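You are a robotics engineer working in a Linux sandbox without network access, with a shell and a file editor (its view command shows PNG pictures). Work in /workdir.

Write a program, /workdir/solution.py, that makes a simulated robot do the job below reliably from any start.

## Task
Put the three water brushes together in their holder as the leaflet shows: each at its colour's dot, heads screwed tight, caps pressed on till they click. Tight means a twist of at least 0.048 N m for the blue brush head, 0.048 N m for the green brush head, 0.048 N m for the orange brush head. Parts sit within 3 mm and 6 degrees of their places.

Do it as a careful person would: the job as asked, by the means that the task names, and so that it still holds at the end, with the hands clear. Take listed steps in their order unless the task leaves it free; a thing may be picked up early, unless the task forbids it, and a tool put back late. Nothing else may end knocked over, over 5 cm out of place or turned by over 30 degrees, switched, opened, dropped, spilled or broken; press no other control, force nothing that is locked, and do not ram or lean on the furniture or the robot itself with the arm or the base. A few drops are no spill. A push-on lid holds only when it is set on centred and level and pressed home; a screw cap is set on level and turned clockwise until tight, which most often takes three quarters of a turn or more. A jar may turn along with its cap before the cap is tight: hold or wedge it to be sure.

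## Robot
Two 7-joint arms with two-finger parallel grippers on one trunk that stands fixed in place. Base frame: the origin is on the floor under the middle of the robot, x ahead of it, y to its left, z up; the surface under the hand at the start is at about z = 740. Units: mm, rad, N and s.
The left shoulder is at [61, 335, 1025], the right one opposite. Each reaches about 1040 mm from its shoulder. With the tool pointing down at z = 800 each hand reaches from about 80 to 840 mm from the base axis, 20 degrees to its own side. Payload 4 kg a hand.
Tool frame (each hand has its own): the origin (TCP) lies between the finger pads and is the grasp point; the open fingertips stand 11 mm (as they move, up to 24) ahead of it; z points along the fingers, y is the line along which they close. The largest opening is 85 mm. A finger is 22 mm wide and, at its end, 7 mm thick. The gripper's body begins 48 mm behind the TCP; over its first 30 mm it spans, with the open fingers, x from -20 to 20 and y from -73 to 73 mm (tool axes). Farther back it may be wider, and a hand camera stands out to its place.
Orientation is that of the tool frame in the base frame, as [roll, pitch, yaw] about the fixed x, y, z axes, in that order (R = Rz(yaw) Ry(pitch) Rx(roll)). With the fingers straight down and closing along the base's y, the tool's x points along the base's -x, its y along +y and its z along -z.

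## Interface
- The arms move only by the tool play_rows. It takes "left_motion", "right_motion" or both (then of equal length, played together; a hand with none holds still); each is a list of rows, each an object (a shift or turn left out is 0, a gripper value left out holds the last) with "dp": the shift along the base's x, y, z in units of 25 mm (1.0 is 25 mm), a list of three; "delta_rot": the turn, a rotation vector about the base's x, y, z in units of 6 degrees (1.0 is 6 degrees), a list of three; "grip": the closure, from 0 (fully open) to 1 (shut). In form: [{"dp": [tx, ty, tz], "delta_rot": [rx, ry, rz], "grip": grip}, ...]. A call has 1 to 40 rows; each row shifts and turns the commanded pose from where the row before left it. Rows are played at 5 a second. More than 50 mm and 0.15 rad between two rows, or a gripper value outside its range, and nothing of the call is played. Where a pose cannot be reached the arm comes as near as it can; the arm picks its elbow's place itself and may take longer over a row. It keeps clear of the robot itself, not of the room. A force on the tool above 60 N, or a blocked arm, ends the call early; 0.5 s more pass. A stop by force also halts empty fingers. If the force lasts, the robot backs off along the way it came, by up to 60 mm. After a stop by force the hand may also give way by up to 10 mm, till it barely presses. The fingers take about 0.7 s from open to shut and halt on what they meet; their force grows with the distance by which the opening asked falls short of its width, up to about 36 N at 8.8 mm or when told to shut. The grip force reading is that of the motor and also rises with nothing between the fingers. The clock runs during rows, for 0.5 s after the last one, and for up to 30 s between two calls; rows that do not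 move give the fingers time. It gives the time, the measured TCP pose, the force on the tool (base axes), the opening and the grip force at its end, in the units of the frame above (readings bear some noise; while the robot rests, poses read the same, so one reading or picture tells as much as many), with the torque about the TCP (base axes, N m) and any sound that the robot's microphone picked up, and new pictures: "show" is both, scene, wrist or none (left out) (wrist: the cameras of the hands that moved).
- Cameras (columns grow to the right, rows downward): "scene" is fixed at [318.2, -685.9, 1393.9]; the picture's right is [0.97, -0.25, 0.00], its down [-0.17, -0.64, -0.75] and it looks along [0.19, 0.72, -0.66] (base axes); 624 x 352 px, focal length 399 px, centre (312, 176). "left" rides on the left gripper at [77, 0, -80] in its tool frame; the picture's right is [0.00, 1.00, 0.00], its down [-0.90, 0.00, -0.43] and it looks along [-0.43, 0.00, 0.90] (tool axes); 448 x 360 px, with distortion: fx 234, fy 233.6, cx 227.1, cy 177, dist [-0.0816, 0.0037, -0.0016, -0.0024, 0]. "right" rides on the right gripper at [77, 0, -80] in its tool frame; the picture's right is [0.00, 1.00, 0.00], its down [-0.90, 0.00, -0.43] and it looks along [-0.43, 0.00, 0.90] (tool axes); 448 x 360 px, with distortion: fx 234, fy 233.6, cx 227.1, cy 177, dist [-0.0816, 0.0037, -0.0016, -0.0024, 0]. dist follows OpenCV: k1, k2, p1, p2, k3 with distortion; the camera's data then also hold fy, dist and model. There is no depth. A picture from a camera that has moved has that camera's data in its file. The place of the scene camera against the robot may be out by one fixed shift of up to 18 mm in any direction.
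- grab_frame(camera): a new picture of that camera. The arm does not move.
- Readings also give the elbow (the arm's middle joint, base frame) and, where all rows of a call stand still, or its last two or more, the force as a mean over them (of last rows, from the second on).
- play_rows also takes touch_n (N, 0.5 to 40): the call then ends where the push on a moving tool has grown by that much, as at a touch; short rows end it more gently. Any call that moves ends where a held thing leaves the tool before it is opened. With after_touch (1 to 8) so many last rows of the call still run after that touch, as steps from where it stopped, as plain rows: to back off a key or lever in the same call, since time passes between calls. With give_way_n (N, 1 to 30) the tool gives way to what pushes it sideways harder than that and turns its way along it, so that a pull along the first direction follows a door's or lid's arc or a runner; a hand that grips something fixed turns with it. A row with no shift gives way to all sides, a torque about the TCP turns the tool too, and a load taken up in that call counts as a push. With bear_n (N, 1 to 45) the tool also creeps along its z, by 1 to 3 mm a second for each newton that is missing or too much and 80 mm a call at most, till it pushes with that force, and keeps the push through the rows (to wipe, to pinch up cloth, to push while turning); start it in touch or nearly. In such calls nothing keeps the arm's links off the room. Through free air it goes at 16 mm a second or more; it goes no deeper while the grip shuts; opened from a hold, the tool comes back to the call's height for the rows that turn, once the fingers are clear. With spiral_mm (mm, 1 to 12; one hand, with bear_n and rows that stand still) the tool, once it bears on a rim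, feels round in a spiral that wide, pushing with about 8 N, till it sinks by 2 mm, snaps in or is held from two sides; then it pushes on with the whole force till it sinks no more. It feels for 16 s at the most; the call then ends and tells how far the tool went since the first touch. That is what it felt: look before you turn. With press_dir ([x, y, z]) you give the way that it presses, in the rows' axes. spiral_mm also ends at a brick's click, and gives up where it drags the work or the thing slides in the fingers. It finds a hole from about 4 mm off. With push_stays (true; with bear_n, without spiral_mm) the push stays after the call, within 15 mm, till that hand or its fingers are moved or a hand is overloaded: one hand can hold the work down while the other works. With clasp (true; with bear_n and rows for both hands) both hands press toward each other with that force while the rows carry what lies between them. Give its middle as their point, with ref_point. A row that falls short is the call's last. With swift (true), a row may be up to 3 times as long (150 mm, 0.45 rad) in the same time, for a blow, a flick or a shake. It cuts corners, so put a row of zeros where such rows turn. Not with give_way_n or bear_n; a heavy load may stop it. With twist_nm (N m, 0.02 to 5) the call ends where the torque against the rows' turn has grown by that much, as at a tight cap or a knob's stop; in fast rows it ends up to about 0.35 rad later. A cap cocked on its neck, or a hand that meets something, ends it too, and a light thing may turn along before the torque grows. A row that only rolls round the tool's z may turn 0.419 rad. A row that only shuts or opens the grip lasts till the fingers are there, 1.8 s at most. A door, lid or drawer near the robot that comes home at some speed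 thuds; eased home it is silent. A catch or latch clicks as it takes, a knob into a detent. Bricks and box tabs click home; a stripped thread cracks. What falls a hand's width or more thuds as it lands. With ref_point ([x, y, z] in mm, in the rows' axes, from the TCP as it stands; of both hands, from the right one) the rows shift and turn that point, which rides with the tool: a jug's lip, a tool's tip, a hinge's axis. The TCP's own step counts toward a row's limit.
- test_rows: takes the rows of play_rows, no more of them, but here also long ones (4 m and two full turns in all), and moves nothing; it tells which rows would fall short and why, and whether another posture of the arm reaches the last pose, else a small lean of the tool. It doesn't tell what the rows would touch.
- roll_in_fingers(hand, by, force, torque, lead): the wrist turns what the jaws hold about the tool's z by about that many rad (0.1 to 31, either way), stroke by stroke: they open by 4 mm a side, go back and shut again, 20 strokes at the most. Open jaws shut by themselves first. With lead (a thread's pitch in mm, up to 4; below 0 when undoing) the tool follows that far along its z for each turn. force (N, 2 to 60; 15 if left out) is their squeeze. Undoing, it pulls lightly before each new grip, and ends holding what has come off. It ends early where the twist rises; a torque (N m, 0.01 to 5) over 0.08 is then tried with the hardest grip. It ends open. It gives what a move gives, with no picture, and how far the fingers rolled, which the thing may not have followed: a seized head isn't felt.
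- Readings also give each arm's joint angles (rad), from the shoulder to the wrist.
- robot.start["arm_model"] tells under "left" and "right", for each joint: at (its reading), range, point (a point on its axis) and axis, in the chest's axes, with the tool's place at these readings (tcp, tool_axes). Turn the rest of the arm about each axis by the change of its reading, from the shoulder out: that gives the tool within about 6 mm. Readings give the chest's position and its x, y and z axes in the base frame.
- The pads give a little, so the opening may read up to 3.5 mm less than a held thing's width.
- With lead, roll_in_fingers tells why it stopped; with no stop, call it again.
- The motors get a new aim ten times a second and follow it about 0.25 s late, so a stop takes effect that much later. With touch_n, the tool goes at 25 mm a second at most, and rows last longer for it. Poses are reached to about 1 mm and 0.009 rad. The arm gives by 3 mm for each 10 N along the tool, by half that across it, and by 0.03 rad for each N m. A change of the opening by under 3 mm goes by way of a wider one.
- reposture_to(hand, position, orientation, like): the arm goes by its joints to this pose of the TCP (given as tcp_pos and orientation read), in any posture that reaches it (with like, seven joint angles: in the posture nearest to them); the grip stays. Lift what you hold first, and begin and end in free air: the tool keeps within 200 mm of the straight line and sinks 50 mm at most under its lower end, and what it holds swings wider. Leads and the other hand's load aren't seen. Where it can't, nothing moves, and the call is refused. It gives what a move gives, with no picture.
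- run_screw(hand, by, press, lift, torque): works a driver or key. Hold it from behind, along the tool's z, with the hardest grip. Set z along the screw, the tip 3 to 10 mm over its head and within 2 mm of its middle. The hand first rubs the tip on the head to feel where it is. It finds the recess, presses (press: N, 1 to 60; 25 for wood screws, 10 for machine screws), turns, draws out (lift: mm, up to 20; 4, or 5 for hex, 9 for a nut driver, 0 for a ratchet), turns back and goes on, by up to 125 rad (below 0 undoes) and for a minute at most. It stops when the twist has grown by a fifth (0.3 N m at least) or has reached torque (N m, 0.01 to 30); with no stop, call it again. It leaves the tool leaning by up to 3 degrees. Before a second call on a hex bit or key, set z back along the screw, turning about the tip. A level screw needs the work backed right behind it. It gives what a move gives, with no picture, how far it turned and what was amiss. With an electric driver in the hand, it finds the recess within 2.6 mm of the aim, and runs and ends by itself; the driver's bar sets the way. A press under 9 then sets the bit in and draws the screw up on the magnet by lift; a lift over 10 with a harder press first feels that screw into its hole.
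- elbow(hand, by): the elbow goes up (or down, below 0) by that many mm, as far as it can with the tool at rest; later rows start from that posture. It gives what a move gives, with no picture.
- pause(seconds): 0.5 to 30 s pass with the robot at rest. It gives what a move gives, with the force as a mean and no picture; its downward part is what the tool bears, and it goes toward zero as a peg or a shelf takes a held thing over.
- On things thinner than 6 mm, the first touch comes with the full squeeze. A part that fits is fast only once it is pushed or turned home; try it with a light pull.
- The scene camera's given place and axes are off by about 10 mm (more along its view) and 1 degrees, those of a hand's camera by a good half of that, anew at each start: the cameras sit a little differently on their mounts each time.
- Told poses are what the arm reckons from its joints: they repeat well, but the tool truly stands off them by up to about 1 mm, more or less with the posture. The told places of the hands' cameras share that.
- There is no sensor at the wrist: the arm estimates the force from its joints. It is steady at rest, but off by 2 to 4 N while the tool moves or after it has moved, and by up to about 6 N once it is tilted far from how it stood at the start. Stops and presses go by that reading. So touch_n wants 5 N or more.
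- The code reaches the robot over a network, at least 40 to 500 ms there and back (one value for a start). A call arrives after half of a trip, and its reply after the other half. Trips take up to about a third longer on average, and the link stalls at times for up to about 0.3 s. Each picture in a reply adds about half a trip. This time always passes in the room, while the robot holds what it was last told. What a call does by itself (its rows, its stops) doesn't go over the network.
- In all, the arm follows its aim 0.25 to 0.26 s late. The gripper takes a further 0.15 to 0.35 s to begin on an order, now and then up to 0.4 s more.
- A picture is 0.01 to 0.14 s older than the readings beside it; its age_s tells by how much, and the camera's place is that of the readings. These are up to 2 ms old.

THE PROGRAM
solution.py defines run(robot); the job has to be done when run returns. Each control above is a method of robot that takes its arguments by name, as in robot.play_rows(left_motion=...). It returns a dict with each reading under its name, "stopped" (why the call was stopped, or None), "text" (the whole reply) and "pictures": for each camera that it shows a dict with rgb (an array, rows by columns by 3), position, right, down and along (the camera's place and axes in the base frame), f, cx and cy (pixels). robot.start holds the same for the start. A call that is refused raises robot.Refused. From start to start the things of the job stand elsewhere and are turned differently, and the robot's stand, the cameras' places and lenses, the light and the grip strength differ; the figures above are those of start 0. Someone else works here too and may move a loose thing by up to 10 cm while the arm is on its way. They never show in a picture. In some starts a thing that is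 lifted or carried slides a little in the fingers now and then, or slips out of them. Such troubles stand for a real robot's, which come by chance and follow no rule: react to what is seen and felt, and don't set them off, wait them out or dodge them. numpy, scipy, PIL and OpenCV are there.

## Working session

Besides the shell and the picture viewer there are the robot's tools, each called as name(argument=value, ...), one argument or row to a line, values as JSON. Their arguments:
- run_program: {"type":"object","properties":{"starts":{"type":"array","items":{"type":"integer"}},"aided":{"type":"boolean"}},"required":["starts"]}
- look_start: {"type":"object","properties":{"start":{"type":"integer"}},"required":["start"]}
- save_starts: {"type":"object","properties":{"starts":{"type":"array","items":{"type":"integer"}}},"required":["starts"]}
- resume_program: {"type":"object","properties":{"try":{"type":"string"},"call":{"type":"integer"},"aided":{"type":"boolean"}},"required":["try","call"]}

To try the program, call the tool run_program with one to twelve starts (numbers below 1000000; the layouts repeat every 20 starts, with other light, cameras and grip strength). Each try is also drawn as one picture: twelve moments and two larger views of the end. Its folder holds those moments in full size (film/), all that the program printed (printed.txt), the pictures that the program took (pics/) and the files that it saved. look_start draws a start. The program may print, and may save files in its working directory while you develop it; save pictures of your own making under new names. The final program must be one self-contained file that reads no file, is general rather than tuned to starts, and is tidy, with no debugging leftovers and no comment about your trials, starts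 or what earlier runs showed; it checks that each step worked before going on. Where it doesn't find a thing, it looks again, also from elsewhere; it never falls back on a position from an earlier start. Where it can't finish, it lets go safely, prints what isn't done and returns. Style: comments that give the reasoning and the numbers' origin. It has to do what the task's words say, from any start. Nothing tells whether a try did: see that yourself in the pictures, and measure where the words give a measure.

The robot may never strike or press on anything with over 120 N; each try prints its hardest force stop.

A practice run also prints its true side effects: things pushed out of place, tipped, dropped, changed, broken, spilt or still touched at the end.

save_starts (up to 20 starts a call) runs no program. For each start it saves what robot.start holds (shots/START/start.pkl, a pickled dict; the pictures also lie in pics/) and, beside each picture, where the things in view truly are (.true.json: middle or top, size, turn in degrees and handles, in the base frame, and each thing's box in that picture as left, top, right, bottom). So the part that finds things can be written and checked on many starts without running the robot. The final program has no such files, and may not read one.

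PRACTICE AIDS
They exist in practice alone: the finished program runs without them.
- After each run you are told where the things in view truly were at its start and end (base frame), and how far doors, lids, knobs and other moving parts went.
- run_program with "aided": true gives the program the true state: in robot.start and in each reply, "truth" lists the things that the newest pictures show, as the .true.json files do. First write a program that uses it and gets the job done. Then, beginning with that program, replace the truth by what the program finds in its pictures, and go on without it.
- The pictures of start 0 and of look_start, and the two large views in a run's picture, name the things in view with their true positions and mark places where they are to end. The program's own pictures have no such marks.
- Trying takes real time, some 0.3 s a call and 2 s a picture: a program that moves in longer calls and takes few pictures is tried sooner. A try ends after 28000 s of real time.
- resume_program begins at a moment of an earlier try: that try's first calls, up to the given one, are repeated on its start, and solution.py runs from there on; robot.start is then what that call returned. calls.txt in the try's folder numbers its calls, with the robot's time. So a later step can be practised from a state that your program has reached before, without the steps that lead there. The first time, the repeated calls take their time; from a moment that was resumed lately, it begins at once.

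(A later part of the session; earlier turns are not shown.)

View /tmp/m0.png

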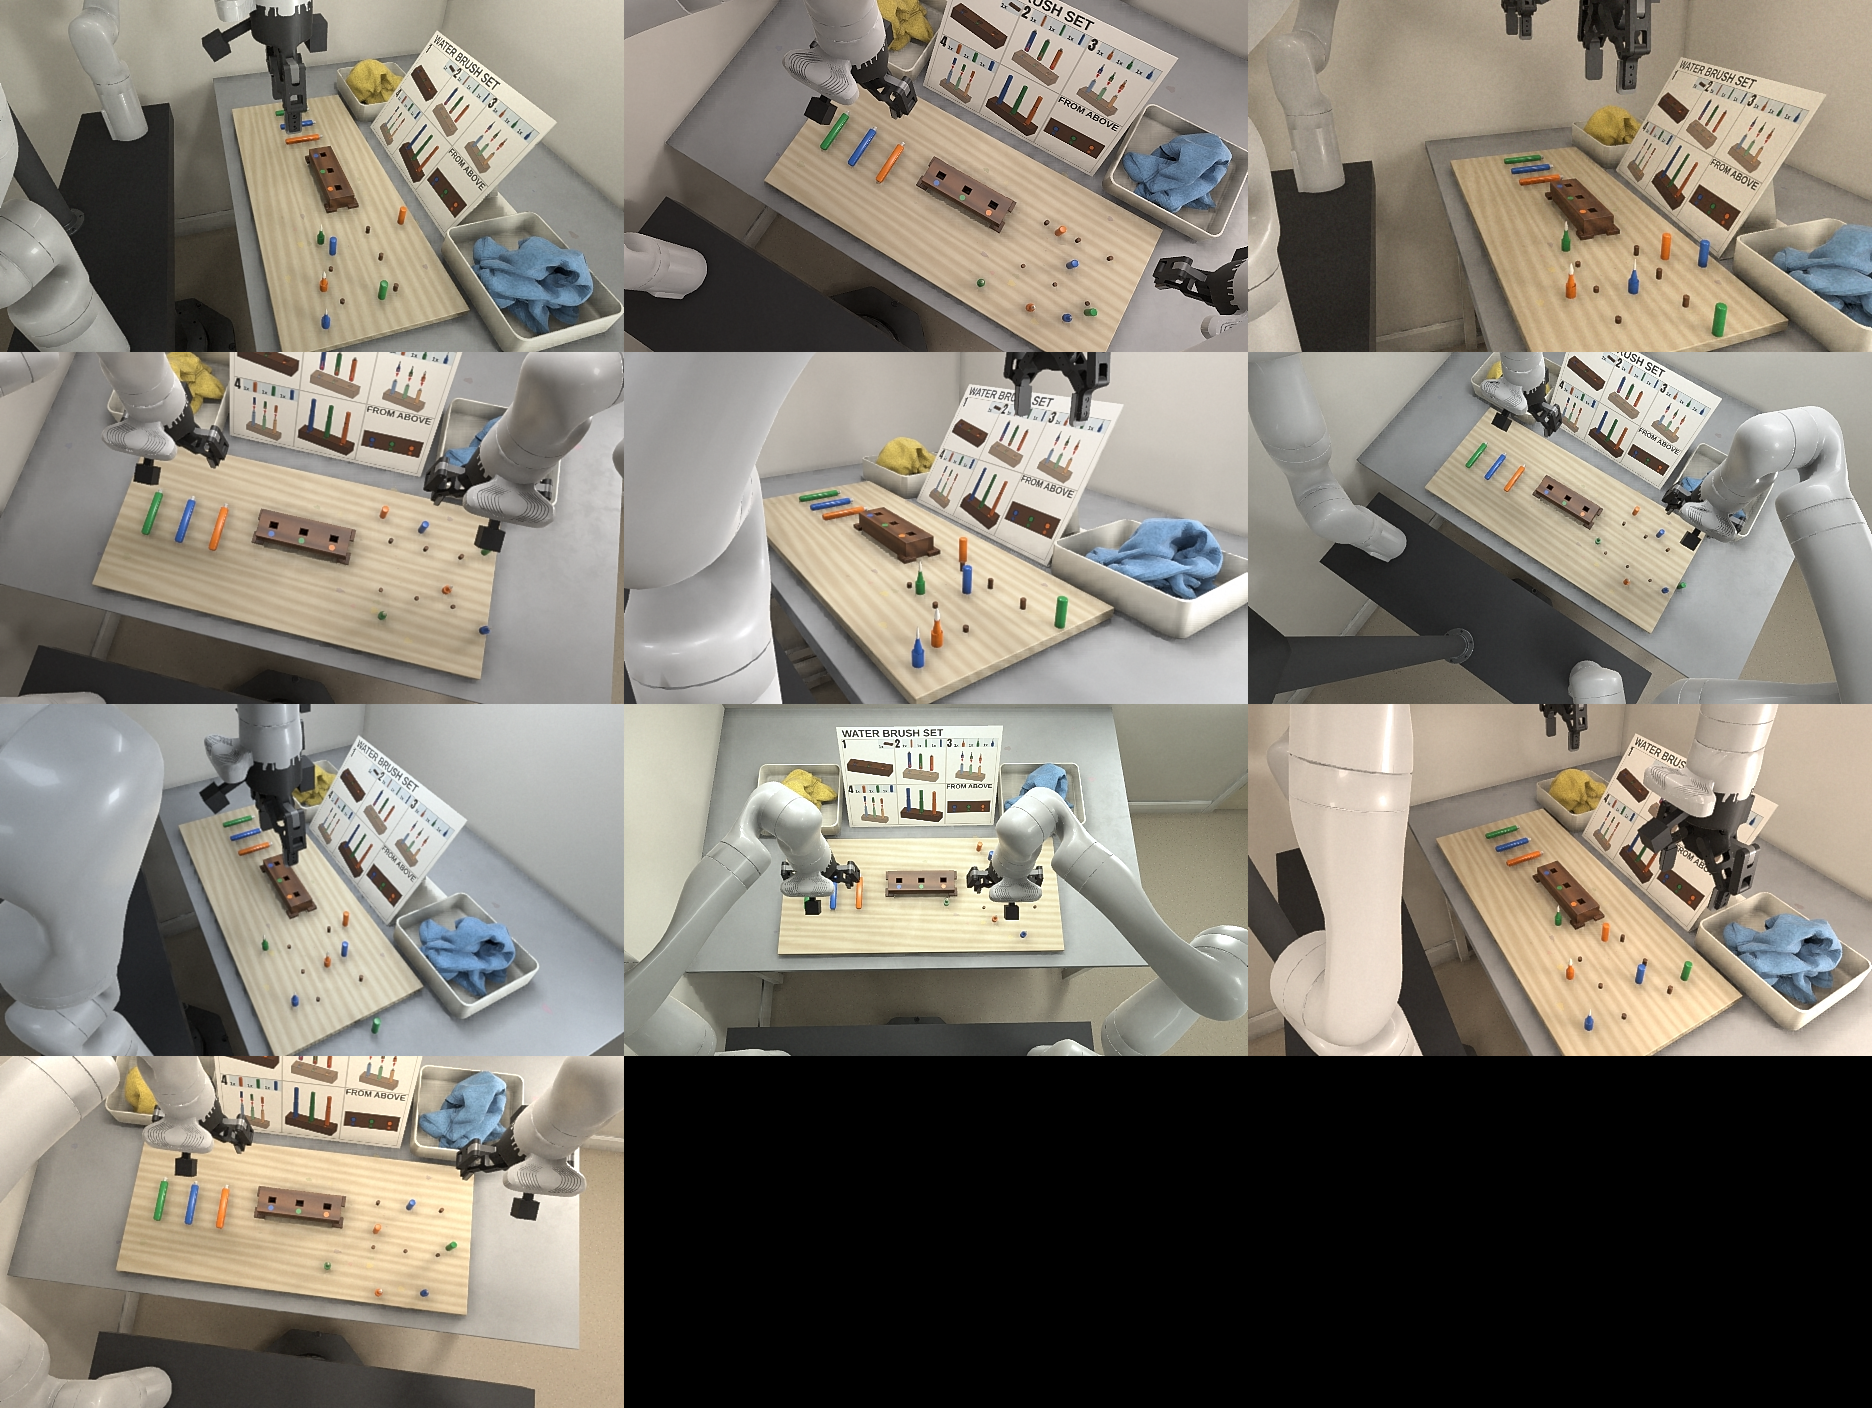

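```bash
cd /workdir; python3 -c "
import json,glob,pickle
for s in range(20):
    th={}
    for c in ['scene','left','right']:
        for t in json.load(open(f'shots/{s}/pics/000_{c}.true.json'))['things']: th[t['name']]=t
    d=pickle.load(open(f'shots/{s}/start.pkl','rb'))
    print('START',s,d['left_tcp_pos'],d['right_tcp_pos'],d['chest position'],d['chest axes'][0])
    for n,t in th.items():
        if 'size' in t: print('   ',n.replace(' brush',''),[int(x) for x in t['centre']],int(t['yaw']),t['tilt'],end=';')
        else: print('  OTHER',t,end=';')
    print()
"
```

```text
START 0 [448.2, 104.1, 1070.1] [405.0, -217.3, 1090.8] [0.1, 0.0, 1024.9] [1.0, 0.0004, 0.0]
    blue barrel [514, 210, 764] -90 90;    green barrel [514, 280, 764] -90 90;    orange barrel [514, 140, 764] -90 90;    blue head [425, -373, 784] 124 0;    blue cap [480, -232, 779] -74 0;    green head [465, -200, 784] -90 0;    green cap [536, -347, 779] 142 0;    orange head [441, -305, 784] 77 0;    orange cap [642, -192, 779] 71 0;    brush holder [535, -30, 775] -90 0;    drawing board [510, -30, 757] -90 0;
START 1 [452.7, 80.8, 1107.6] [436.1, -435.6, 1073.4] [0.1, -0.1, 1024.7] [1.0, 0.0004, 0.0]
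    blue barrel [464, 160, 764] -90 90;    green barrel [464, 230, 764] -90 90;    orange barrel [464, 90, 764] -90 90;    blue head [370, -367, 784] -143 0;    blue cap [463, -329, 779] 23 0;    green head [343, -194, 784] -151 0;    green cap [400, -398, 779] 79 0;    orange head [351, -298, 784] 131 0;    orange cap [510, -280, 779] 14 0;    brush holder [485, -80, 775] -90 0;    drawing board [460, -80, 757] -90 0;  OTHER {'name': 'blue painting shirt', 'centre': [751.0, -441.0, 778.0], 'corners': [[651.0, -445.0, 746.0], [725.0, -532.0, 762.0], [842.0, -465.0, 796.0], [725.0, -327.0, 750.0]], 'top_z': 858.0, 'own_corners': [[728.0, -471.0, 745.0], [738.0, -412.0, 745.0], [719.0, -346.0, 745.0], [794.0, -491.0, 745.0]], 'lies_open': 0.18, 'neck': [755.0, -406.0, 804.0], 'box': [185, 236, 280, 314]};    water leaflet [755, -80, 873] -90 0;    washing basket [745, -430, 770] -90 0;
START 2 [453.4, 71.1, 1083.8] [475.5, -263.1, 1056.6] [0.1, -0.2, 1024.7] [1.0, 0.0004, 0.0]
    blue barrel [514, 210, 764] -90 90;    green barrel [514, 280, 764] -90 90;    orange barrel [514, 140, 764] -90 90;    blue head [514, -287, 784] 135 0;    blue cap [646, -262, 779] -65 0;    green head [465, -147, 784] 124 0;    green cap [571, -401, 779] 60 0;    orange head [428, -267, 784] 157 0;    orange cap [603, -224, 779] -152 0;    brush holder [535, -30, 775] -90 0;    drawing board [510, -30, 757] -90 0;    water leaflet [802, -31, 873] -92 0;  OTHER {'name': 'blue painting shirt', 'centre': [801.0, -391.0, 778.0], 'corners': [[701.0, -395.0, 746.0], [775.0, -482.0, 762.0], [892.0, -415.0, 796.0], [775.0, -277.0, 750.0]], 'top_z': 858.0, 'own_corners': [[778.0, -420.0, 745.0], [788.0, -362.0, 745.0], [769.0, -296.0, 745.0], [844.0, -441.0, 745.0]], 'lies_open': 0.18, 'neck': [805.0,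 -356.0, 804.0], 'box': [129, 240, 219, 317]};
START 3 [501.9, 209.2, 1007.4] [497.3, -219.5, 1064.4] [0.2, 0.1, 1024.8] [1.0, 0.0004, 0.0]
    blue barrel [464, 260, 764] -90 90;    green barrel [464, 330, 764] -90 90;    orange barrel [464, 190, 764] -90 90;    blue head [384, -352, 784] 115 0;    blue cap [553, -206, 779] -77 0;    green head [366, -161, 784] -17 0;    green cap [537, -335, 779] -121 0;    orange head [443, -272, 784] 95 0;    orange cap [566, -125, 779] -136 0;    brush holder [485, 20, 775] -90 0;    drawing board [460, 20, 757] -90 0;    water leaflet [771, 24, 873] -90 0;  OTHER {'name': 'yellow painting shirt', 'centre': [739.0, 381.0, 778.0], 'corners': [[648.0, 406.0, 796.0], [765.0, 268.0, 750.0], [839.0, 386.0, 746.0], [765.0, 473.0, 762.0]], 'top_z': 858.0, 'own_corners': [[762.0, 411.0, 745.0], [752.0, 353.0, 745.0], [771.0, 287.0, 745.0], [696.0, 432.0, 745.0]], 'lies_open': 0.17, 'neck': [735.0, 346.0, 804.0], 'box': [447, 210, 473, 268]};    washing basket [745, -330, 770] -90 0;  OTHER {'name': 'blue painting shirt', 'centre': [751.0, -341.0, 778.0], 'corners': [[650.0, -345.0, 746.0], [725.0, -432.0, 762.0], [842.0, -365.0, 796.0], [725.0, -227.0, 750.0]], 'top_z': 858.0, 'own_corners': [[728.0, -371.0, 745.0], [738.0, -312.0, 745.0], [719.0, -246.0, 745.0], [794.0, -391.0, 745.0]], 'lies_open': 0.18, 'neck': [755.0, -306.0, 804.0], 'box': [128, 207, 224, 293]};
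START 4 [413.9, 201.1, 1105.0] [492.0, -231.0, 1025.6] [-0.0, -0.0, 1024.8] [1.0, 0.0004, 0.0]
    blue barrel [414, 310, 764] -90 90;    green barrel [414, 380, 764] -90 90;    orange barrel [414, 240, 764] -90 90;    blue head [278, -263, 784] -61 0;    blue cap [428, -160, 779] -109 0;    green head [370, -123, 784] -134 0;    green cap [475, -299, 779] -177 0;    orange head [318, -243, 784] -138 0;    orange cap [487, -72, 779] -56 0;  OTHER {'name': 'blue painting shirt', 'centre': [701.0, -291.0, 778.0], 'corners': [[600.0, -295.0, 746.0], [675.0, -382.0, 762.0], [792.0, -315.0, 796.0], [675.0, -177.0, 750.0]], 'top_z': 858.0, 'own_corners': [[678.0, -321.0, 745.0], [688.0, -262.0, 745.0], [668.0, -196.0, 745.0], [744.0, -341.0, 745.0]], 'lies_open': 0.18, 'neck': [705.0, -256.0, 804.0], 'box': [142, 199, 254, 296]};    washing basket [695, -280, 770] -90 0;    brush holder [435, 70, 775] -90 0;    drawing board [410, 70, 757] -90 0;    water leaflet [707, 64, 873] -90 0;
START 5 [452.1, 83.6, 1051.4] [443.6, -314.4, 1040.2] [0.1, -0.1, 1024.8] [1.0, 0.0004, 0.0]
    blue barrel [414, 210, 764] -90 90;    green barrel [414, 280, 764] -90 90;    orange barrel [414, 140, 764] -90 90;    blue head [362, -386, 784] 97 0;    blue cap [490, -299, 779] 127 0;    green head [381, -165, 784] 152 0;    green cap [398, -418, 761] 48 0;    orange head [326, -288, 784] -102 0;    orange cap [511, -210, 779] 104 0;    brush holder [435, -30, 775] -90 0;    drawing board [410, -30, 757] -90 0;    water leaflet [728, -31, 873] -92 0;  OTHER {'name': 'blue painting shirt', 'centre': [701.0, -391.0, 778.0], 'corners': [[601.0, -395.0, 746.0], [675.0, -482.0, 762.0], [792.0, -415.0, 796.0], [675.0, -277.0, 750.0]], 'top_z': 858.0, 'own_corners': [[678.0, -421.0, 745.0], [688.0, -362.0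, 745.0], [669.0, -296.0, 745.0], [744.0, -441.0, 745.0]], 'lies_open': 0.18, 'neck': [705.0, -356.0, 804.0], 'box': [147, 217, 247, 306]};    washing basket [695, 320, 770] -90 0;  OTHER {'name': 'yellow painting shirt', 'centre': [689.0, 331.0, 778.0], 'corners': [[598.0, 356.0, 796.0], [715.0, 218.0, 750.0], [790.0, 336.0, 746.0], [715.0, 423.0, 762.0]], 'top_z': 858.0, 'own_corners': [[712.0, 361.0, 745.0], [702.0, 303.0, 745.0], [721.0, 237.0, 745.0], [646.0, 382.0, 745.0]], 'lies_open': 0.17, 'neck': [685.0, 296.0, 804.0]};
START 6 [538.7, 68.3, 1070.4] [392.4, -239.8, 1106.5] [-0.2, 0.1, 1024.7] [1.0, 0.0, 0.0]
    blue barrel [465, 210, 764] -90 90;    green barrel [465, 280, 764] -90 90;    orange barrel [465, 140, 764] -90 90;    blue head [371, -326, 784] 177 0;    blue cap [515, -270, 779] -90 0;    green head [367, -178, 784] -90 0;    green cap [489, -437, 761] 141 0;    orange head [470, -276, 784] 41 0;    orange cap [559, -199, 779] -45 0;    brush holder [485, -30, 775] -90 0;    water leaflet [748, -28, 873] -90 0;    drawing board [460, -30, 757] -90 0;  OTHER {'name': 'yellow painting shirt', 'centre': [740.0, 331.0, 778.0], 'corners': [[649.0, 356.0, 796.0], [765.0, 217.0, 750.0], [840.0, 335.0, 746.0], [765.0, 422.0, 762.0]], 'top_z': 858.0, 'own_corners': [[762.0, 361.0, 745.0], [752.0, 303.0, 745.0], [772.0, 236.0, 745.0], [696.0, 381.0, 745.0]], 'lies_open': 0.17, 'neck': [735.0, 296.0, 804.0], 'box': [410, 230, 472, 285]};
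START 7 [429.4, 164.4, 1080.0] [415.6, -195.7, 1080.7] [0.2, -0.1, 1024.8] [1.0, 0.0004, 0.0]
    blue barrel [514, 210, 764] -90 90;    green barrel [514, 280, 764] -90 90;    orange barrel [514, 140, 764] -90 90;    blue head [387, -301, 784] -95 0;    blue cap [610, -225, 779] -88 0;    green head [478, -98, 784] -128 0;    green cap [500, -285, 779] 69 0;    orange head [431, -227, 784] -161 0;    orange cap [638, -194, 779] 22 0;    brush holder [535, -30, 775] -90 0;    drawing board [510, -30, 757] -90 0;
START 8 [542.3, 42.5, 1071.4] [490.3, -391.1, 1028.1] [0.1, 0.3, 1024.7] [1.0, 0.0, 0.0]
    blue barrel [465, 160, 764] -90 90;    green barrel [465, 230, 764] -90 90;    orange barrel [465, 90, 764] -90 90;    blue head [354, -375, 784] -142 0;    blue cap [483, -344, 779] 21 0;    green head [427, -144, 784] -154 0;    green cap [560, -380, 779] -105 0;    orange head [379, -273, 784] -9 0;    orange cap [487, -229, 779] -179 0;    brush holder [485, -80, 775] -90 0;    water leaflet [755, -80, 873] -90 0;    drawing board [460, -80, 757] -90 0;  OTHER {'name': 'blue painting shirt', 'centre': [750.0, -441.0, 778.0], 'corners': [[650.0, -445.0, 746.0], [725.0, -532.0, 762.0], [841.0, -466.0, 796.0], [725.0, -327.0, 750.0]], 'top_z': 858.0, 'own_corners': [[728.0, -471.0, 745.0], [738.0, -413.0, 745.0], [718.0, -346.0, 745.0], [794.0, -491.0, 745.0]], 'lies_open': 0.18, 'neck': [755.0, -406.0, 804.0], 'box': [154, 224, 261, 313]};    washing basket [745, 270, 770] -90 0;  OTHER {'name': 'yellow painting shirt', 'centre': [740.0, 281.0, 778.0], 'corners': [[649.0, 306.0, 796.0], [765.0, 167.0, 750.0], [840.0, 285.0, 746.0], [765.0, 372.0, 762.0]], 'top_z': 858.0, 'own_corners': [[762.0, 311.0, 745.0], [752.0, 253.0, 745.0], [772.0, 186.0, 745.0], [696.0, 331.0,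 745.0]], 'lies_open': 0.17, 'neck': [735.0, 246.0, 804.0]};
START 9 [501.2, 210.1, 1033.5] [485.8, -244.3, 1073.3] [-0.1, 0.1, 1024.8] [1.0, 0.0004, 0.0]
    blue barrel [464, 310, 764] -90 90;    green barrel [464, 380, 764] -90 90;    orange barrel [464, 240, 764] -90 90;    blue head [329, -216, 784] 7 0;    blue cap [515, -170, 779] -90 0;    green head [361, -6, 784] 109 0;    green cap [434, -263, 779] -66 0;    orange head [318, -120, 784] 105 0;    orange cap [452, -102, 779] 162 0;    brush holder [485, 70, 775] -90 0;    drawing board [460, 70, 757] -90 0;    water leaflet [755, 70, 873] -90 0;  OTHER {'name': 'blue painting shirt', 'centre': [751.0, -291.0, 778.0], 'corners': [[650.0, -295.0, 746.0], [725.0, -382.0, 762.0], [842.0, -315.0, 796.0], [725.0, -177.0, 750.0]], 'top_z': 858.0, 'own_corners': [[728.0, -321.0, 745.0], [738.0, -262.0, 745.0], [718.0, -196.0, 745.0], [794.0, -341.0, 745.0]], 'lies_open': 0.18, 'neck': [755.0, -256.0, 804.0], 'box': [158, 212, 257, 295]};    washing basket [745, 420, 770] -90 0;  OTHER {'name': 'yellow painting shirt', 'centre': [739.0, 431.0, 778.0], 'corners': [[648.0, 456.0, 796.0], [765.0, 318.0, 750.0], [839.0, 436.0, 746.0], [765.0, 523.0, 762.0]], 'top_z': 858.0, 'own_corners': [[762.0, 461.0, 745.0], [752.0, 403.0, 745.0], [771.0, 337.0, 745.0], [696.0, 482.0, 745.0]], 'lies_open': 0.17, 'neck': [735.0, 396.0, 804.0]};
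START 10 [481.4, 355.2, 1018.9] [457.9, -45.7, 1011.8] [0.1, -0.1, 1024.9] [1.0, 0.0, 0.0]
    blue barrel [415, 360, 764] -90 90;    green barrel [415, 430, 764] -90 90;    orange barrel [415, 290, 764] -90 90;    blue head [283, -137, 784] -65 0;    blue cap [410, -52, 779] -79 0;    green head [339, 35, 784] 135 0;    green cap [419, -150, 779] 147 0;    orange head [279, -30, 784] -91 0;    orange cap [488, -2, 779] 16 0;    brush holder [435, 120, 775] -90 0;    drawing board [410, 120, 757] -90 0;  OTHER {'name': 'yellow painting shirt', 'centre': [690.0, 481.0, 778.0], 'corners': [[599.0, 506.0, 796.0], [715.0, 367.0, 750.0], [790.0, 485.0, 746.0], [715.0, 572.0, 762.0]], 'top_z': 858.0, 'own_corners': [[712.0, 511.0, 745.0], [702.0, 453.0, 745.0], [722.0, 386.0, 745.0], [646.0, 531.0, 745.0]], 'lies_open': 0.17, 'neck': [685.0, 446.0, 804.0], 'box': [439, 219, 473, 290]};    washing basket [695, -230, 770] -90 0;    water leaflet [721, 122, 873] -88 0;  OTHER {'name': 'blue painting shirt', 'centre': [700.0, -241.0, 778.0], 'corners': [[600.0, -245.0, 746.0], [675.0, -332.0, 762.0], [791.0, -266.0, 796.0], [675.0, -127.0, 750.0]], 'top_z': 858.0, 'own_corners': [[678.0, -271.0, 745.0], [688.0, -213.0, 745.0], [668.0, -146.0, 745.0], [744.0, -291.0, 745.0]], 'lies_open': 0.18, 'neck': [705.0, -206.0, 804.0], 'box': [72, 223, 183, 304]};
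START 11 [487.5, 239.8, 1027.8] [528.9, -126.0, 1018.3] [0.1, 0.2, 1024.9] [1.0, 0.0, 0.0]
    blue barrel [415, 360, 764] -90 90;    green barrel [415, 430, 764] -90 90;    orange barrel [415, 290, 764] -90 90;    blue head [408, -221, 784] 153 0;    blue cap [517, -143, 779] 78 0;    green head [406, -44, 784] -26 0;    green cap [474, -247, 779] 46 0;    orange head [307, -107, 784] 2 0;    orange cap [534, -87, 779] 28 0;    brush holder [435, 120, 775] -90 0;    drawing board [410, 120, 757] -90 0;  OTHER {'name': 'blue painting shirt', 'centre': [700.0, -241.0, 778.0], 'corners': [[600.0, -245.0, 746.0], [675.0, -332.0, 762.0], [791.0, -266.0, 796.0], [675.0, -127.0, 750.0]], 'top_z': 858.0, 'own_corners': [[678.0, -271.0, 745.0], [688.0, -213.0, 745.0], [668.0, -146.0, 745.0], [744.0, -291.0, 745.0]], 'lies_open': 0.18, 'neck': [705.0, -206.0, 804.0], 'box': [106, 179, 226, 287]};    water leaflet [705, 120, 873] -90 0;    washing basket [695, 470, 770] -90 0;  OTHER {'name': 'yellow painting shirt', 'centre': [690.0, 481.0, 778.0], 'corners': [[599.0, 506.0, 796.0], [715.0, 367.0, 750.0], [790.0, 485.0, 746.0], [715.0, 572.0, 762.0]], 'top_z': 858.0, 'own_corners': [[712.0, 511.0, 745.0], [702.0, 453.0, 745.0], [722.0, 386.0, 745.0], [646.0, 531.0, 745.0]], 'lies_open': 0.17, 'neck': [685.0, 446.0, 804.0]};
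START 12 [426.9, 170.7, 1073.9] [438.5, -138.2, 1085.2] [0.1, 0.0, 1024.7] [1.0, 0.0004, 0.0]
    blue barrel [514, 310, 764] -90 90;    green barrel [514, 380, 764] -90 90;    orange barrel [514, 240, 764] -90 90;    blue head [474, -214, 784] -84 0;    blue cap [598, -142, 779] 146 0;    green head [421, -93, 784] 69 0;    green cap [626, -296, 779] 117 0;    orange head [478, -133, 784] -14 0;    orange cap [579, -113, 779] -95 0;    brush holder [535, 70, 775] -90 0;    drawing board [510, 70, 757] -90 0;
START 13 [448.9, 98.9, 1105.4] [555.7, -385.3, 1025.6] [0.0, -0.1, 1024.7] [1.0, 0.0, 0.0]
    blue barrel [465, 210, 764] -90 90;    green barrel [465, 280, 764] -90 90;    orange barrel [465, 140, 764] -90 90;    blue head [369, -360, 784] 116 0;    blue cap [567, -261, 779] -155 0;    green head [339, -222, 784] -50 0;    green cap [529, -437, 747] 180 90;    orange head [461, -310, 784] -50 0;    orange cap [489, -163, 779] -54 0;  OTHER {'name': 'blue painting shirt', 'centre': [750.0, -391.0, 778.0], 'corners': [[650.0, -395.0, 746.0], [725.0, -482.0, 762.0], [841.0, -416.0, 796.0], [725.0, -277.0, 750.0]], 'top_z': 858.0, 'own_corners': [[728.0, -421.0, 745.0], [738.0, -363.0, 745.0], [718.0, -296.0, 745.0], [794.0, -441.0, 745.0]], 'lies_open': 0.18, 'neck': [755.0, -356.0, 804.0], 'box': [166, 189, 282, 290]};    washing basket [745, -380, 770] -90 0;    brush holder [485, -30, 775] -90 0;    drawing board [460, -30, 757] -90 0;
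START 14 [443.3, 123.0, 1051.8] [456.9, -293.7, 1054.2] [0.1, 0.1, 1025.0] [1.0, 0.0004, 0.0]
    blue barrel [514, 160, 764] -90 90;    green barrel [514, 230, 764] -90 90;    orange barrel [514, 90, 764] -90 90;    blue head [505, -523, 747] 160 90;    blue cap [504, -302, 779] -35 0;    green head [418, -242, 784] -151 0;    green cap [536, -370, 779] -109 0;    orange head [448, -303, 784] 48 0;    orange cap [630, -240, 779] -133 0;    brush holder [535, -80, 775] -90 0;    drawing board [510, -80, 757] -90 0;
START 15 [454.5, 69.2, 1061.4] [515.7, -356.8, 1031.4] [-0.2, -0.1, 1024.9] [1.0, 0.0, 0.0]
    blue barrel [565, 160, 764] -90 90;    green barrel [565, 230, 764] -90 90;    orange barrel [565, 90, 764] -90 90;    blue head [536, -449, 784] -113 0;    blue cap [688, -362, 779] -62 0;    green head [525, -221, 784] 39 0;    green cap [697, -404, 779] 56 0;    orange head [483, -353, 784] 159 0;    orange cap [673, -207, 779] 177 0;    brush holder [585, -80, 775] -90 0;    drawing board [560, -80, 757] -90 0;  OTHER {'name': 'blue painting shirt', 'centre': [850.0, -441.0, 778.0], 'corners': [[750.0, -445.0, 746.0], [825.0, -532.0, 762.0], [941.0, -466.0, 796.0], [825.0, -327.0, 750.0]], 'top_z': 858.0, 'own_corners': [[828.0, -471.0, 745.0], [838.0, -413.0, 745.0], [818.0, -346.0, 745.0], [894.0, -491.0, 745.0]], 'lies_open': 0.18, 'neck': [855.0, -406.0, 804.0], 'box': [148, 257, 245, 336]};    washing basket [845, -430, 770] -90 0;
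START 16 [412.5, 201.6, 1105.5] [444.2, -120.5, 1073.3] [-0.0, -0.2, 1025.0] [1.0, 0.0, 0.0]
    blue barrel [515, 310, 764] -90 90;    green barrel [515, 380, 764] -90 90;    orange barrel [515, 240, 764] -90 90;    blue head [455, -281, 784] -23 0;    blue cap [545, -113, 779] -31 0;    green head [478, -74, 784] -175 0;    green cap [595, -210, 779] 77 0;    orange head [485, -121, 784] 69 0;    orange cap [606, -72, 779] -64 0;    brush holder [535, 70, 775] -90 0;    drawing board [510, 70, 757] -90 0;
START 17 [536.9, 405.1, 1025.2] [452.0, -84.1, 1075.2] [-0.1, 0.2, 1024.8] [1.0, 0.0004, 0.0]
    blue barrel [514, 360, 764] -90 90;    green barrel [514, 430, 764] -90 90;    orange barrel [514, 290, 764] -90 90;    blue head [467, -221, 784] -132 0;    blue cap [603, -98, 779] 54 0;    green head [368, -79, 784] -87 0;    green cap [540, -191, 779] 46 0;    orange head [498, -153, 784] 38 0;    orange cap [521, 9, 779] -17 0;  OTHER {'name': 'yellow painting shirt', 'centre': [789.0, 481.0, 778.0], 'corners': [[698.0, 506.0, 796.0], [815.0, 368.0, 750.0], [889.0, 486.0, 746.0], [815.0, 573.0, 762.0]], 'top_z': 858.0, 'own_corners': [[812.0, 511.0, 745.0], [802.0, 453.0, 745.0], [821.0, 387.0, 745.0], [746.0, 532.0, 745.0]], 'lies_open': 0.17, 'neck': [785.0, 446.0, 804.0], 'box': [410, 237, 472, 295]};    brush holder [535, 120, 775] -90 0;    washing basket [795, 470, 770] -90 0;    drawing board [510, 120, 757] -90 0;    water leaflet [819, 117, 873] -92 0;
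START 18 [453.2, 81.0, 1074.1] [443.7, -314.1, 1042.6] [0.0, -0.1, 1024.9] [1.0, 0.0004, 0.0]
    blue barrel [414, 210, 764] -90 90;    green barrel [414, 280, 764] -90 90;    orange barrel [414, 140, 764] -90 90;    blue head [332, -393, 784] -104 0;    blue cap [494, -281, 779] -54 0;    green head [332, -136, 784] 111 0;    green cap [389, -301, 779] -99 0;    orange head [345, -219, 784] -36 0;    orange cap [437, -162, 779] 144 0;    brush holder [435, -30, 775] -90 0;    drawing board [410, -30, 757] -90 0;    water leaflet [703, -30, 873] -93 0;  OTHER {'name': 'blue painting shirt', 'centre': [701.0, -391.0, 778.0], 'corners': [[601.0, -395.0, 746.0], [675.0, -482.0, 762.0], [792.0, -415.0, 796.0], [675.0, -277.0, 750.0]], 'top_z': 858.0, 'own_corners': [[678.0, -421.0, 745.0], [688.0, -362.0, 745.0], [669.0, -296.0, 745.0], [744.0, -441.0, 745.0]], 'lies_open': 0.18, 'neck': [705.0, -356.0, 804.0], 'box': [142, 211, 248, 301]};    washing basket [695, -380, 770] -90 0;
START 19 [525.6, 137.6, 1029.5] [509.3, -366.6, 1026.4] [0.0, -0.1, 1024.8] [1.0, 0.0, 0.0]
    blue barrel [515, 160, 764] -90 90;    green barrel [515, 230, 764] -90 90;    orange barrel [515, 90, 764] -90 90;    blue head [385, -352, 784] 77 0;    blue cap [603, -257, 779] 133 0;    green head [405, -188, 784] 60 0;    green cap [552, -439, 779] -69 0;    orange head [409, -280, 784] 135 0;    orange cap [525, -237, 779] 47 0;    brush holder [535, -80, 775] -90 0;    drawing board [510, -80, 757] -90 0;  OTHER {'name': 'blue painting shirt', 'centre': [800.0, -441.0, 778.0], 'corners': [[700.0, -445.0, 746.0], [775.0, -532.0, 762.0], [891.0, -466.0, 796.0], [775.0, -327.0, 750.0]], 'top_z': 858.0, 'own_corners': [[778.0, -471.0, 745.0], [788.0, -413.0, 745.0], [768.0, -346.0, 745.0], [844.0,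 -491.0, 745.0]], 'lies_open': 0.18, 'neck': [805.0, -406.0, 804.0], 'box': [154, 238, 249, 322]};  OTHER {'name': 'yellow painting shirt', 'centre': [790.0, 281.0, 778.0], 'corners': [[699.0, 306.0, 796.0], [815.0, 167.0, 750.0], [890.0, 285.0, 746.0], [815.0, 372.0, 762.0]], 'top_z': 858.0, 'own_corners': [[812.0, 311.0, 745.0], [802.0, 253.0, 745.0], [822.0, 186.0, 745.0], [746.0, 331.0, 745.0]], 'lies_open': 0.17, 'neck': [785.0, 246.0, 804.0]};    washing basket [795, 270, 770] -90 0;    water leaflet [805, -80, 873] -90 0;
```

View /tmp/m1.png

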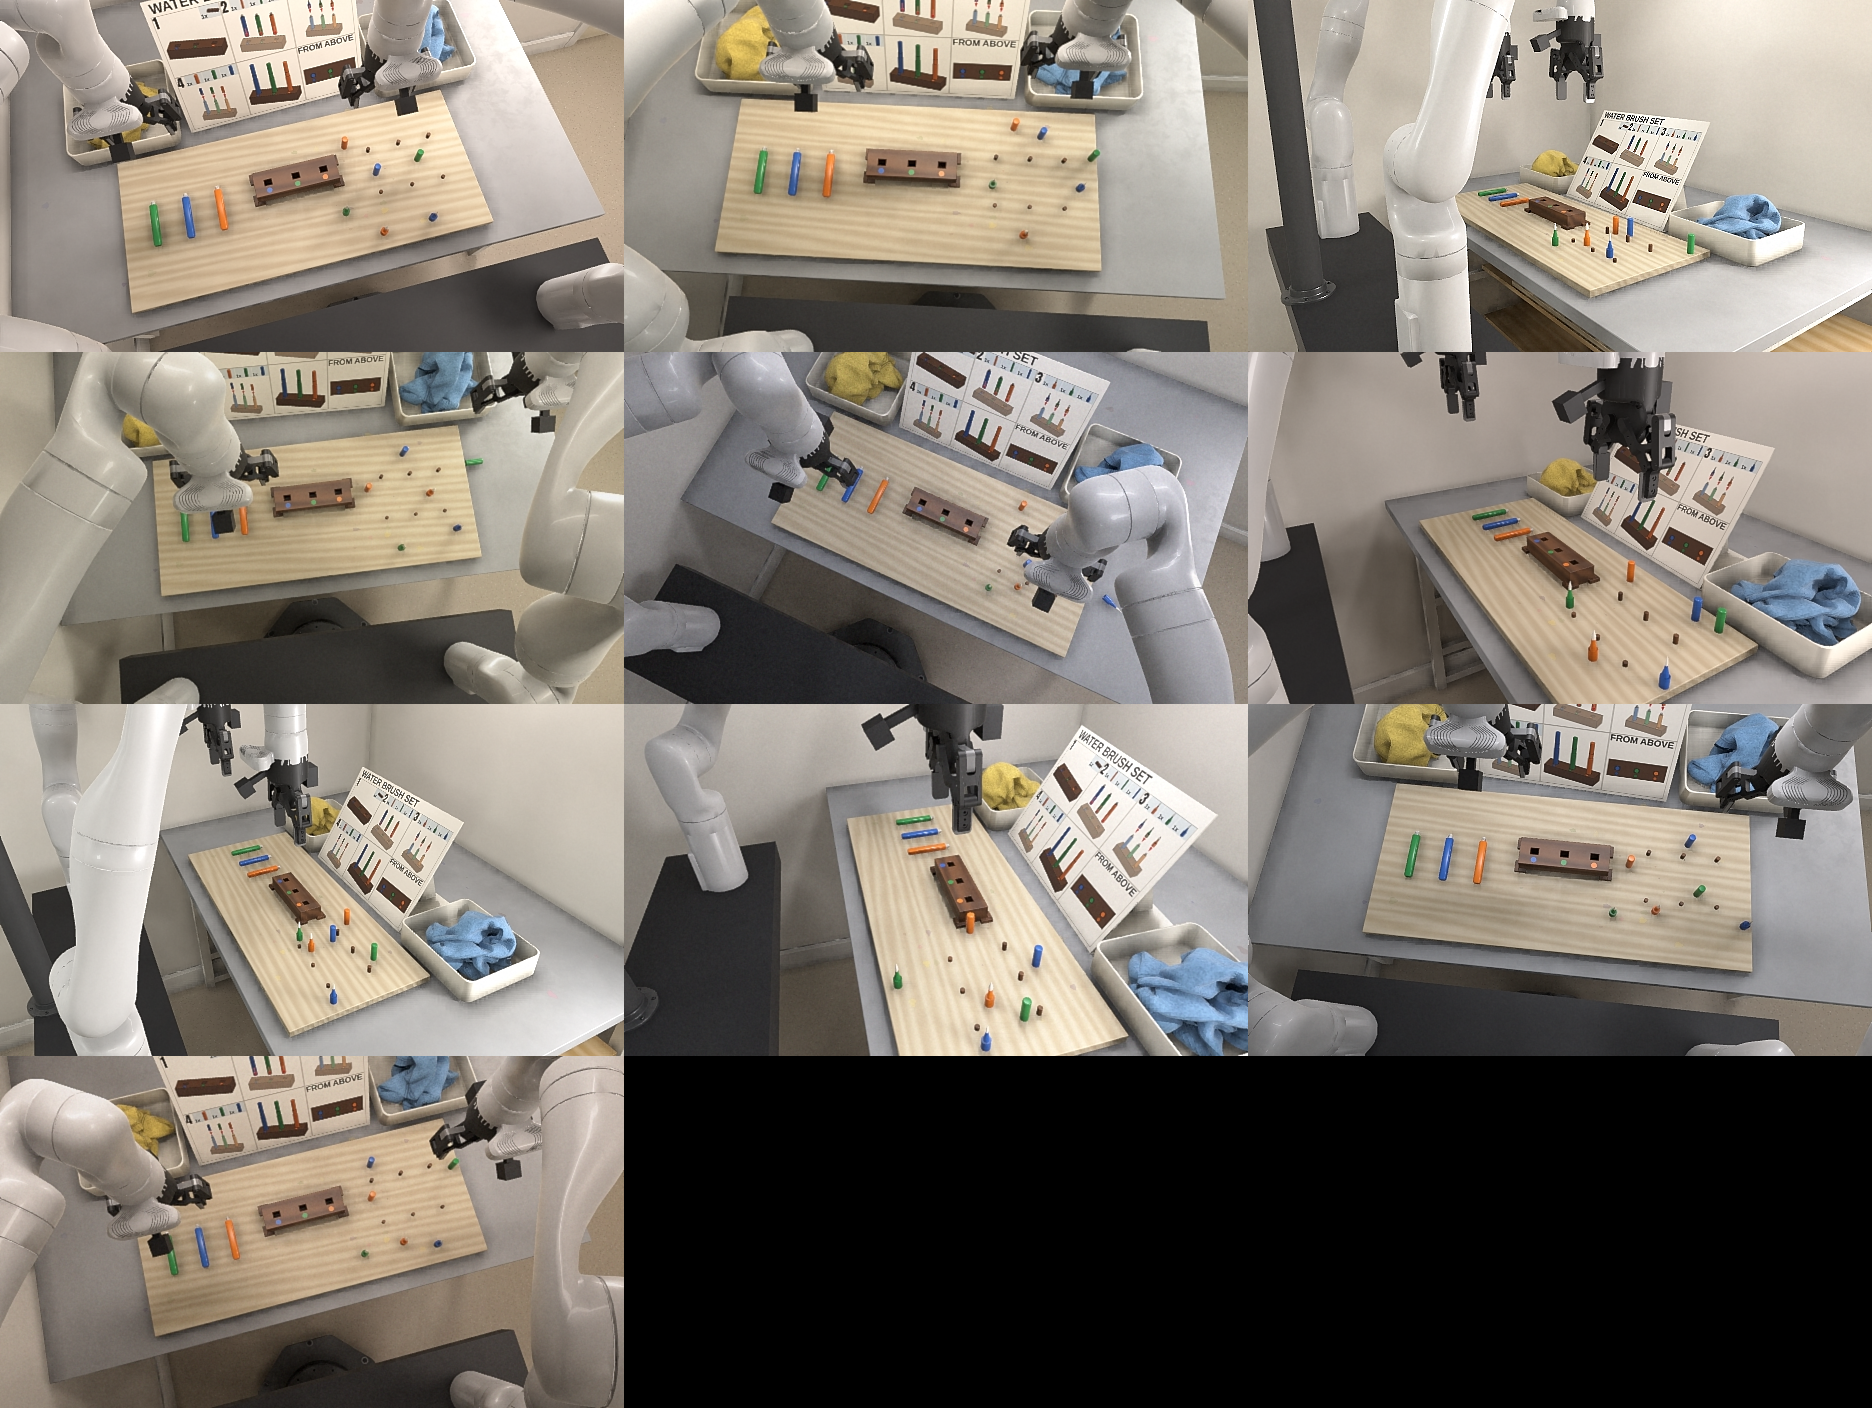

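```bash
mkdir -p /workdir/dev && cd /workdir && cat > dev/base.py <<'EOF'
import numpy as np, cv2, pickle
from scipy.spatial.transform import Rotation as Rot

def rv(v): return Rot.from_rotvec(np.asarray(v,float)).as_matrix()
def RZ(d): return rv([0,0,np.radians(d)])
def RY(d): return rv([0,np.radians(d),0])
def RX(d): return rv([np.radians(d),0,0])
DOWN=np.diag([-1.,1.,-1.])
class Bot:
    def __init__(s,robot):
        s.r=robot; s.last=robot.start; s.n=0
    def pose(s,h):
        return np.array(s.last[h+'_tcp_pos'],float), Rot.from_euler('xyz',s.last[h+'_orientation']).as_matrix()
    def rows(s,h,p,R=None,step=40,astep=0.14,grip=None,n=None):
        p0,R0=s.pose(h)
        if R is None: R=R0
        d=np.asarray(p,float)-p0; w=Rot.from_matrix(R@R0.T).as_rotvec()
        if n is None: n=max(1,int(np.ceil(max(np.linalg.norm(d)/step,np.linalg.norm(w)/astep))))
        row={'dp':list(d/n/25),'delta_rot':list(w/n/np.radians(6))}
        if grip is not None: row['grip']=grip
        return [dict(row) for _ in range(n)]
    def play(s,h,rows,**k):
        s.last=s.r.play_rows(**{h+'_motion':rows},**k)
        return s.last
    def go(s,h,p,R=None,step=40,astep=0.14,grip=None,**k):
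        r=s.play(h,s.rows(h,p,R,step,astep,grip),**k)
        q,Q=s.pose(h)
        print('go',h,np.round(p,1),'->',q,'aerr',None if R is None else np.round(np.degrees(Rot.from_matrix(Q@R.T).as_rotvec()),2),'F',r[h+'_contact_force'],'w',r[h+'_grip_width'],r['stopped'],'t',r['clock'])
        return r
    def grip(s,h,g):
        r=s.play(h,[{'grip':g}])
        print('grip',g,r[h+'_grip_width'],r[h+'_grasp_force'],r['clock'])
    def pic(s,c,name=None):
        r=s.r.grab_frame(camera=c); p=r['pictures'][c]
        if name: pickle.dump((p,{k:v for k,v in s.last.items() if k not in('pictures','scene','left','right')}),open(name+'.pkl','wb'))
        return p
def truth(r): return {t['name']:t for t in r['truth']} if isinstance(r['truth'],list) else {t['name']:t for t in r['truth']['things']}
EOF
cat > dev/e1.py <<'EOF'
def run(robot):
    b=Bot(robot); T=truth(robot.start)
    H=np.array(T['brush holder']['centre'])
    # leaflet
    b.go('left',[450,300,1050],DOWN)
    b.go('right',[620,-30,1000],RY(-35)@DOWN); r=b.r.grab_frame(camera='right'); print(r.keys()); print(r['text'])
    b.go('right',[700,-30,960],RY(-35)@DOWN); b.pic('right')
    b.go('right',[700,60,930],RY(-35)@DOWN); b.pic('right')
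    b.go('right',[720,-130,990],RY(-35)@DOWN); b.pic('right')
    b.go('right',[H[0],H[1],900],DOWN); b.pic('right')
    b.go('right',[H[0]+20,H[1],830],DOWN); b.pic('right')
    b.go('right',[H[0],-200,900],DOWN)
    c=T['orange brush head']['centre']
    b.go('right',[c[0]+10,c[1],850],DOWN); b.pic('right')
    b.go('right',[c[0]-10,c[1],830],RY(-35)@DOWN); b.pic('right')
    b.go('right',[c[0],c[1],950],DOWN)
    c=T['blue brush barrel']['centre']
    b.go('left',[c[0],c[1],830],DOWN); b.pic('left')
    b.go('left',[c[0]+60,c[1],800],DOWN); b.pic('left')
    b.go('left',[c[0]+20,c[1],800],RZ(-90)@DOWN); b.pic('left')
    b.go('left',[c[0]+40,c[1],800],RZ(-170)@DOWN); b.pic('left')
    print(b.last['text'])
EOF
cat dev/base.py dev/e1.py > solution.py
```

```text
(no output)
```

run_program(
  starts=[0],
  aided=true,
)

```text
start 0: the program ran to its end; ended at 37 s after 27 calls; force stops 0; side effects: none; picture: runs/002_start0/film.png
truly, at the start (base frame, mm): blue brush barrel middle [514.0, 210.0, 764.0], turned -90.0 degrees; green brush barrel middle [514.0, 280.0, 764.0], turned -90.0 degrees; orange brush barrel middle [514.0, 140.0, 764.0], turned -90.0 degrees; blue brush head middle [425.0, -373.0, 784.0], turned 124.0 degrees; blue brush cap middle [480.0, -232.0, 779.0], turned -74.0 degrees; green brush head middle [465.0, -200.0, 784.0], turned -90.0 degrees; green brush cap middle [536.0, -347.0, 779.0], turned 142.0 degrees; orange brush head middle [441.0, -305.0, 784.0], turned 77.0 degrees; orange brush cap middle [642.0, -192.0, 779.0], turned 71.0 degrees; brush holder middle [535.0, -30.0, 775.0], turned -90.0 degrees; drawing board middle [510.0, -30.0, 757.0], turned -90.0 degrees
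truly, at the end (base frame, mm): blue brush barrel middle [514.0, 210.0, 764.0], turned -90.0 degrees; green brush barrel middle [514.0, 280.0, 764.0], turned -90.0 degrees; orange brush barrel middle [514.0, 140.0, 764.0], turned -90.0 degrees; blue brush head middle [425.0, -373.0, 784.0], turned 124.0 degrees; blue brush cap middle [480.0, -232.0, 779.0], turned -74.0 degrees; green brush head middle [465.0, -200.0, 784.0], turned -90.0 degrees; green brush cap middle [536.0, -347.0, 779.0], turned 142.0 degrees; orange brush head middle [441.0, -305.0, 784.0], turned 77.0 degrees; orange brush cap middle [642.0, -192.0, 779.0], turned 71.0 degrees; brush holder middle [535.0, -30.0, 775.0], turned -90.0 degrees; drawing board middle [510.0, -30.0, 757.0], turned -90.0 degrees; yellow painting shirt middle [789.0, 331.0, 778.0], its own corners (two of the hem, then the upper outer ends) [[812.0, 361.0, 745.0], [802.0, 303.0, 745.0], [821.0, 237.0, 745.0], [746.0, 382.0, 745.0]], the middle of its top edge [785.0, 296.0, 804.0], 17% lying open; washing basket middle [795.0, 320.0, 770.0], turned -90.0 degrees; water brush leaflet middle [813.0, -35.0, 873.0], turned -90.0 degrees; blue painting shirt middle [801.0, -391.0, 778.0], its own corners (two of the hem, then the upper outer ends) [[778.0, -420.0, 745.0], [788.0, -362.0, 745.0], [769.0, -296.0, 745.0], [844.0, -441.0, 745.0]], the middle of its top edge [805.0, -356.0, 804.0], 18% lying open; washing basket middle [795.0, -380.0, 770.0], turned -90.0 degrees
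0.2, 2.5] w 85.0 None t 5.4
dict_keys(['stopped', 'text', 'taken', 'truth', 'pictures'])
taken
go right [700 -30 960] -> [700.  -28.7 961.2] aerr [-0.03 -0.01 -0.11] F [0.7, 0.5, 1.5] w 85.0 None t 7.6
go right [700  60 930] -> [700.3  59.5 929.1] aerr [-0.03  0.22  0.19] F [-1.2, 0.1, 1.5] w 85.0 None t 9.0
go right [ 720 -130  990] -> [ 719.  -129.3  988.9] aerr [-0.07 -0.07  0.27] F [-1.1, 1.5, 2.3] w 85.0 None t 11.8
go right [535. -30. 900.] -> [535.4 -30.8 900.8] aerr [ 0.02 -0.11 -0.21] F [-1.3, -1.2, -0.2] w 85.0 None t 14.6
go right [555. -30. 830.] -> [554.4 -29.7 829.4] aerr [-0.09  0.   -0.09] F [-1.7, -0.1, 1.2] w 85.0 None t 15.9
go right [ 535. -200.  900.] -> [ 535.9 -199.5  899.3] aerr [ 0.02 -0.11 -0.09] F [-1.8, -0.1, -0.8] w 85.0 None t 18.5
go right [ 451. -305.  850.] -> [ 450.4 -304.7  850.7] aerr [ 0.21 -0.   -0.09] F [-0.7, 0.0, -0.2] w 85.0 None t 19.9
go right [ 431. -305.  830.] -> [ 434.2 -306.2  833.7] aerr [-0.18  5.61 -0.02] F [-1.9, 0.1, 1.2] w 85.0 None t 23.7
go right [ 441. -305.  950.] -> [ 440.4 -304.1  950.3] aerr [ 0.02 -0.23  0.21] F [-1.4, -0.8, 0.6] w 85.0 None t 27.1
go left [514. 210. 830.] -> [514.7 211.3 831.5] aerr [ 0.03 -0.11  0.09] F [1.1, 0.3, -0.4] w 85.0 None t 29.9
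go left [574. 210. 800.] -> [573.8 210.1 799.2] aerr [0.09 0.29 0.09] F [0.7, 1.2, 0.8] w 85.0 None t 31.2
go left [534. 210. 800.] -> [545.2 210.  799.9] aerr [ 0.18  0.25 23.68] F [0.3, 0.8, 1.0] w 85.0 None t 34.5
go left [554. 210. 800.] -> [544.5 209.9 800.1] aerr [  0.23   0.15 103.67] F [0.4, 0.9, 0.7] w 85.0 None t 36.3
clock: 36.3
left_tcp_pos: [544.5, 209.9, 800.1]
left_orientation: [-3.138, -0.002, 1.984]
left_contact_force: [0.4, 0.9, 0.7]
left_ft_torque: [0.04, 0.16, -0.08]
left_grip_width: 85.0
left_grasp_force: 0.0
left_joint angles: [-0.374, 1.587, -1.824, 1.613, 1.571, 1.826, 3.061]
left_elbow: [446.9, 496.0, 1024.9]
left hand out of reach, approached as far as the arm can: row 1 (row 1: joint 7 at its end (1 is at the shoulder); short by 1.0 mm and 0.14 rad)
right_tcp_pos: [440.4, -304.7, 950.2]
right_orientation: [-3.138, 0.004, -3.14]
right_contact_force: [-1.6, -1.5, -0.2]
right_ft_torque: [0.32, -0.17, -0.04]
right_grip_width: 85.0
right_grasp_force: 0.1
right_joint angles: [-0.719, 0.527, -1.143, 1.838, 0.536, 1.126, 2.529]
right_elbow: [209.9, -473.0, 1391.1]
left joints allow a turn about the tool's z of: [0.0, -6.109]
chest position: [0.1, 0.0, 1024.9]
chest axes: [[1.0, 0.0, 0.0], [0.0, 1.0, 0.0], [0.0, 0.0, 1.0]]
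```

```bash
cd /workdir; ls runs/002_start0 runs/002_start0/pics; head -5 runs/002_start0/printed.txt; cat > dev/mont.py <<'EOF'
import sys,cv2,numpy as np,glob
def mont(files,out,cols=3,scale=1.0,crop=None):
    ims=[]
    for f in files:
        im=cv2.imread(f) if isinstance(f,str) else f.copy()
        if crop: im=im[crop[1]:crop[3],crop[0]:crop[2]]
        im=cv2.resize(im,None,fx=scale,fy=scale,interpolation=cv2.INTER_CUBIC)
        if isinstance(f,str): cv2.putText(im,f.split('/')[-1][:-4],(3,14),0,0.5,(0,0,255),1)
        ims.append(im)
    h=max(i.shape[0] for i in ims); w=max(i.shape[1] for i in ims)
    ims=[cv2.copyMakeBorder(i,0,h-i.shape[0],0,w-i.shape[1],0) for i in ims]
    while len(ims)%cols: ims.append(np.zeros_like(ims[0]))
    cv2.imwrite(out,np.vstack([np.hstack(ims[i:i+cols]) for i in range(0,len(ims),cols)]))
if __name__=='__main__':
    mont(sys.argv[4:],sys.argv[1],int(sys.argv[2]),float(sys.argv[3]))
EOF
python3 dev/mont.py /tmp/a.png 3 1.3 $(ls runs/002_start0/pics/*.png | grep -v 000_)
```

```text
runs/002_start0:
calls.txt
film
film.png
pics
printed.txt
solution.py

runs/002_start0/pics:
000_left.json
000_left.png
000_right.json
000_right.png
000_scene.json
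000_scene.png
004_right.json
004_right.png
006_right.json
006_right.png
008_right.json
008_right.png
011_right.json
011_right.png
013_right.json
013_right.png
015_right.json
015_right.png
019_right.json
019_right.png
022_right.json
022_right.png
026_left.json
026_left.png
028_left.json
028_left.png
030_left.json
030_left.png
033_left.json
033_left.png
go left [ 450  300 1050] -> [ 450.5  299.  1049.7] aerr [ 0.03 -0.11  0.09] F [1.2, 0.3, 0.0] w 85.0 None t 2.4
go right [ 620  -30 1000] -> [ 620.4  -31.2 1000.5] aerr [-0.03 -0.01 -0.11] F [-1.7, 0.2, 2.5] w 85.0 None t 5.4
dict_keys(['stopped', 'text', 'taken', 'truth', 'pictures'])
taken
go right [700 -30 960] -> [700.  -28.7 961.2] aerr [-0.03 -0.01 -0.11] F [0.7, 0.5, 1.5] w 85.0 None t 7.6
```

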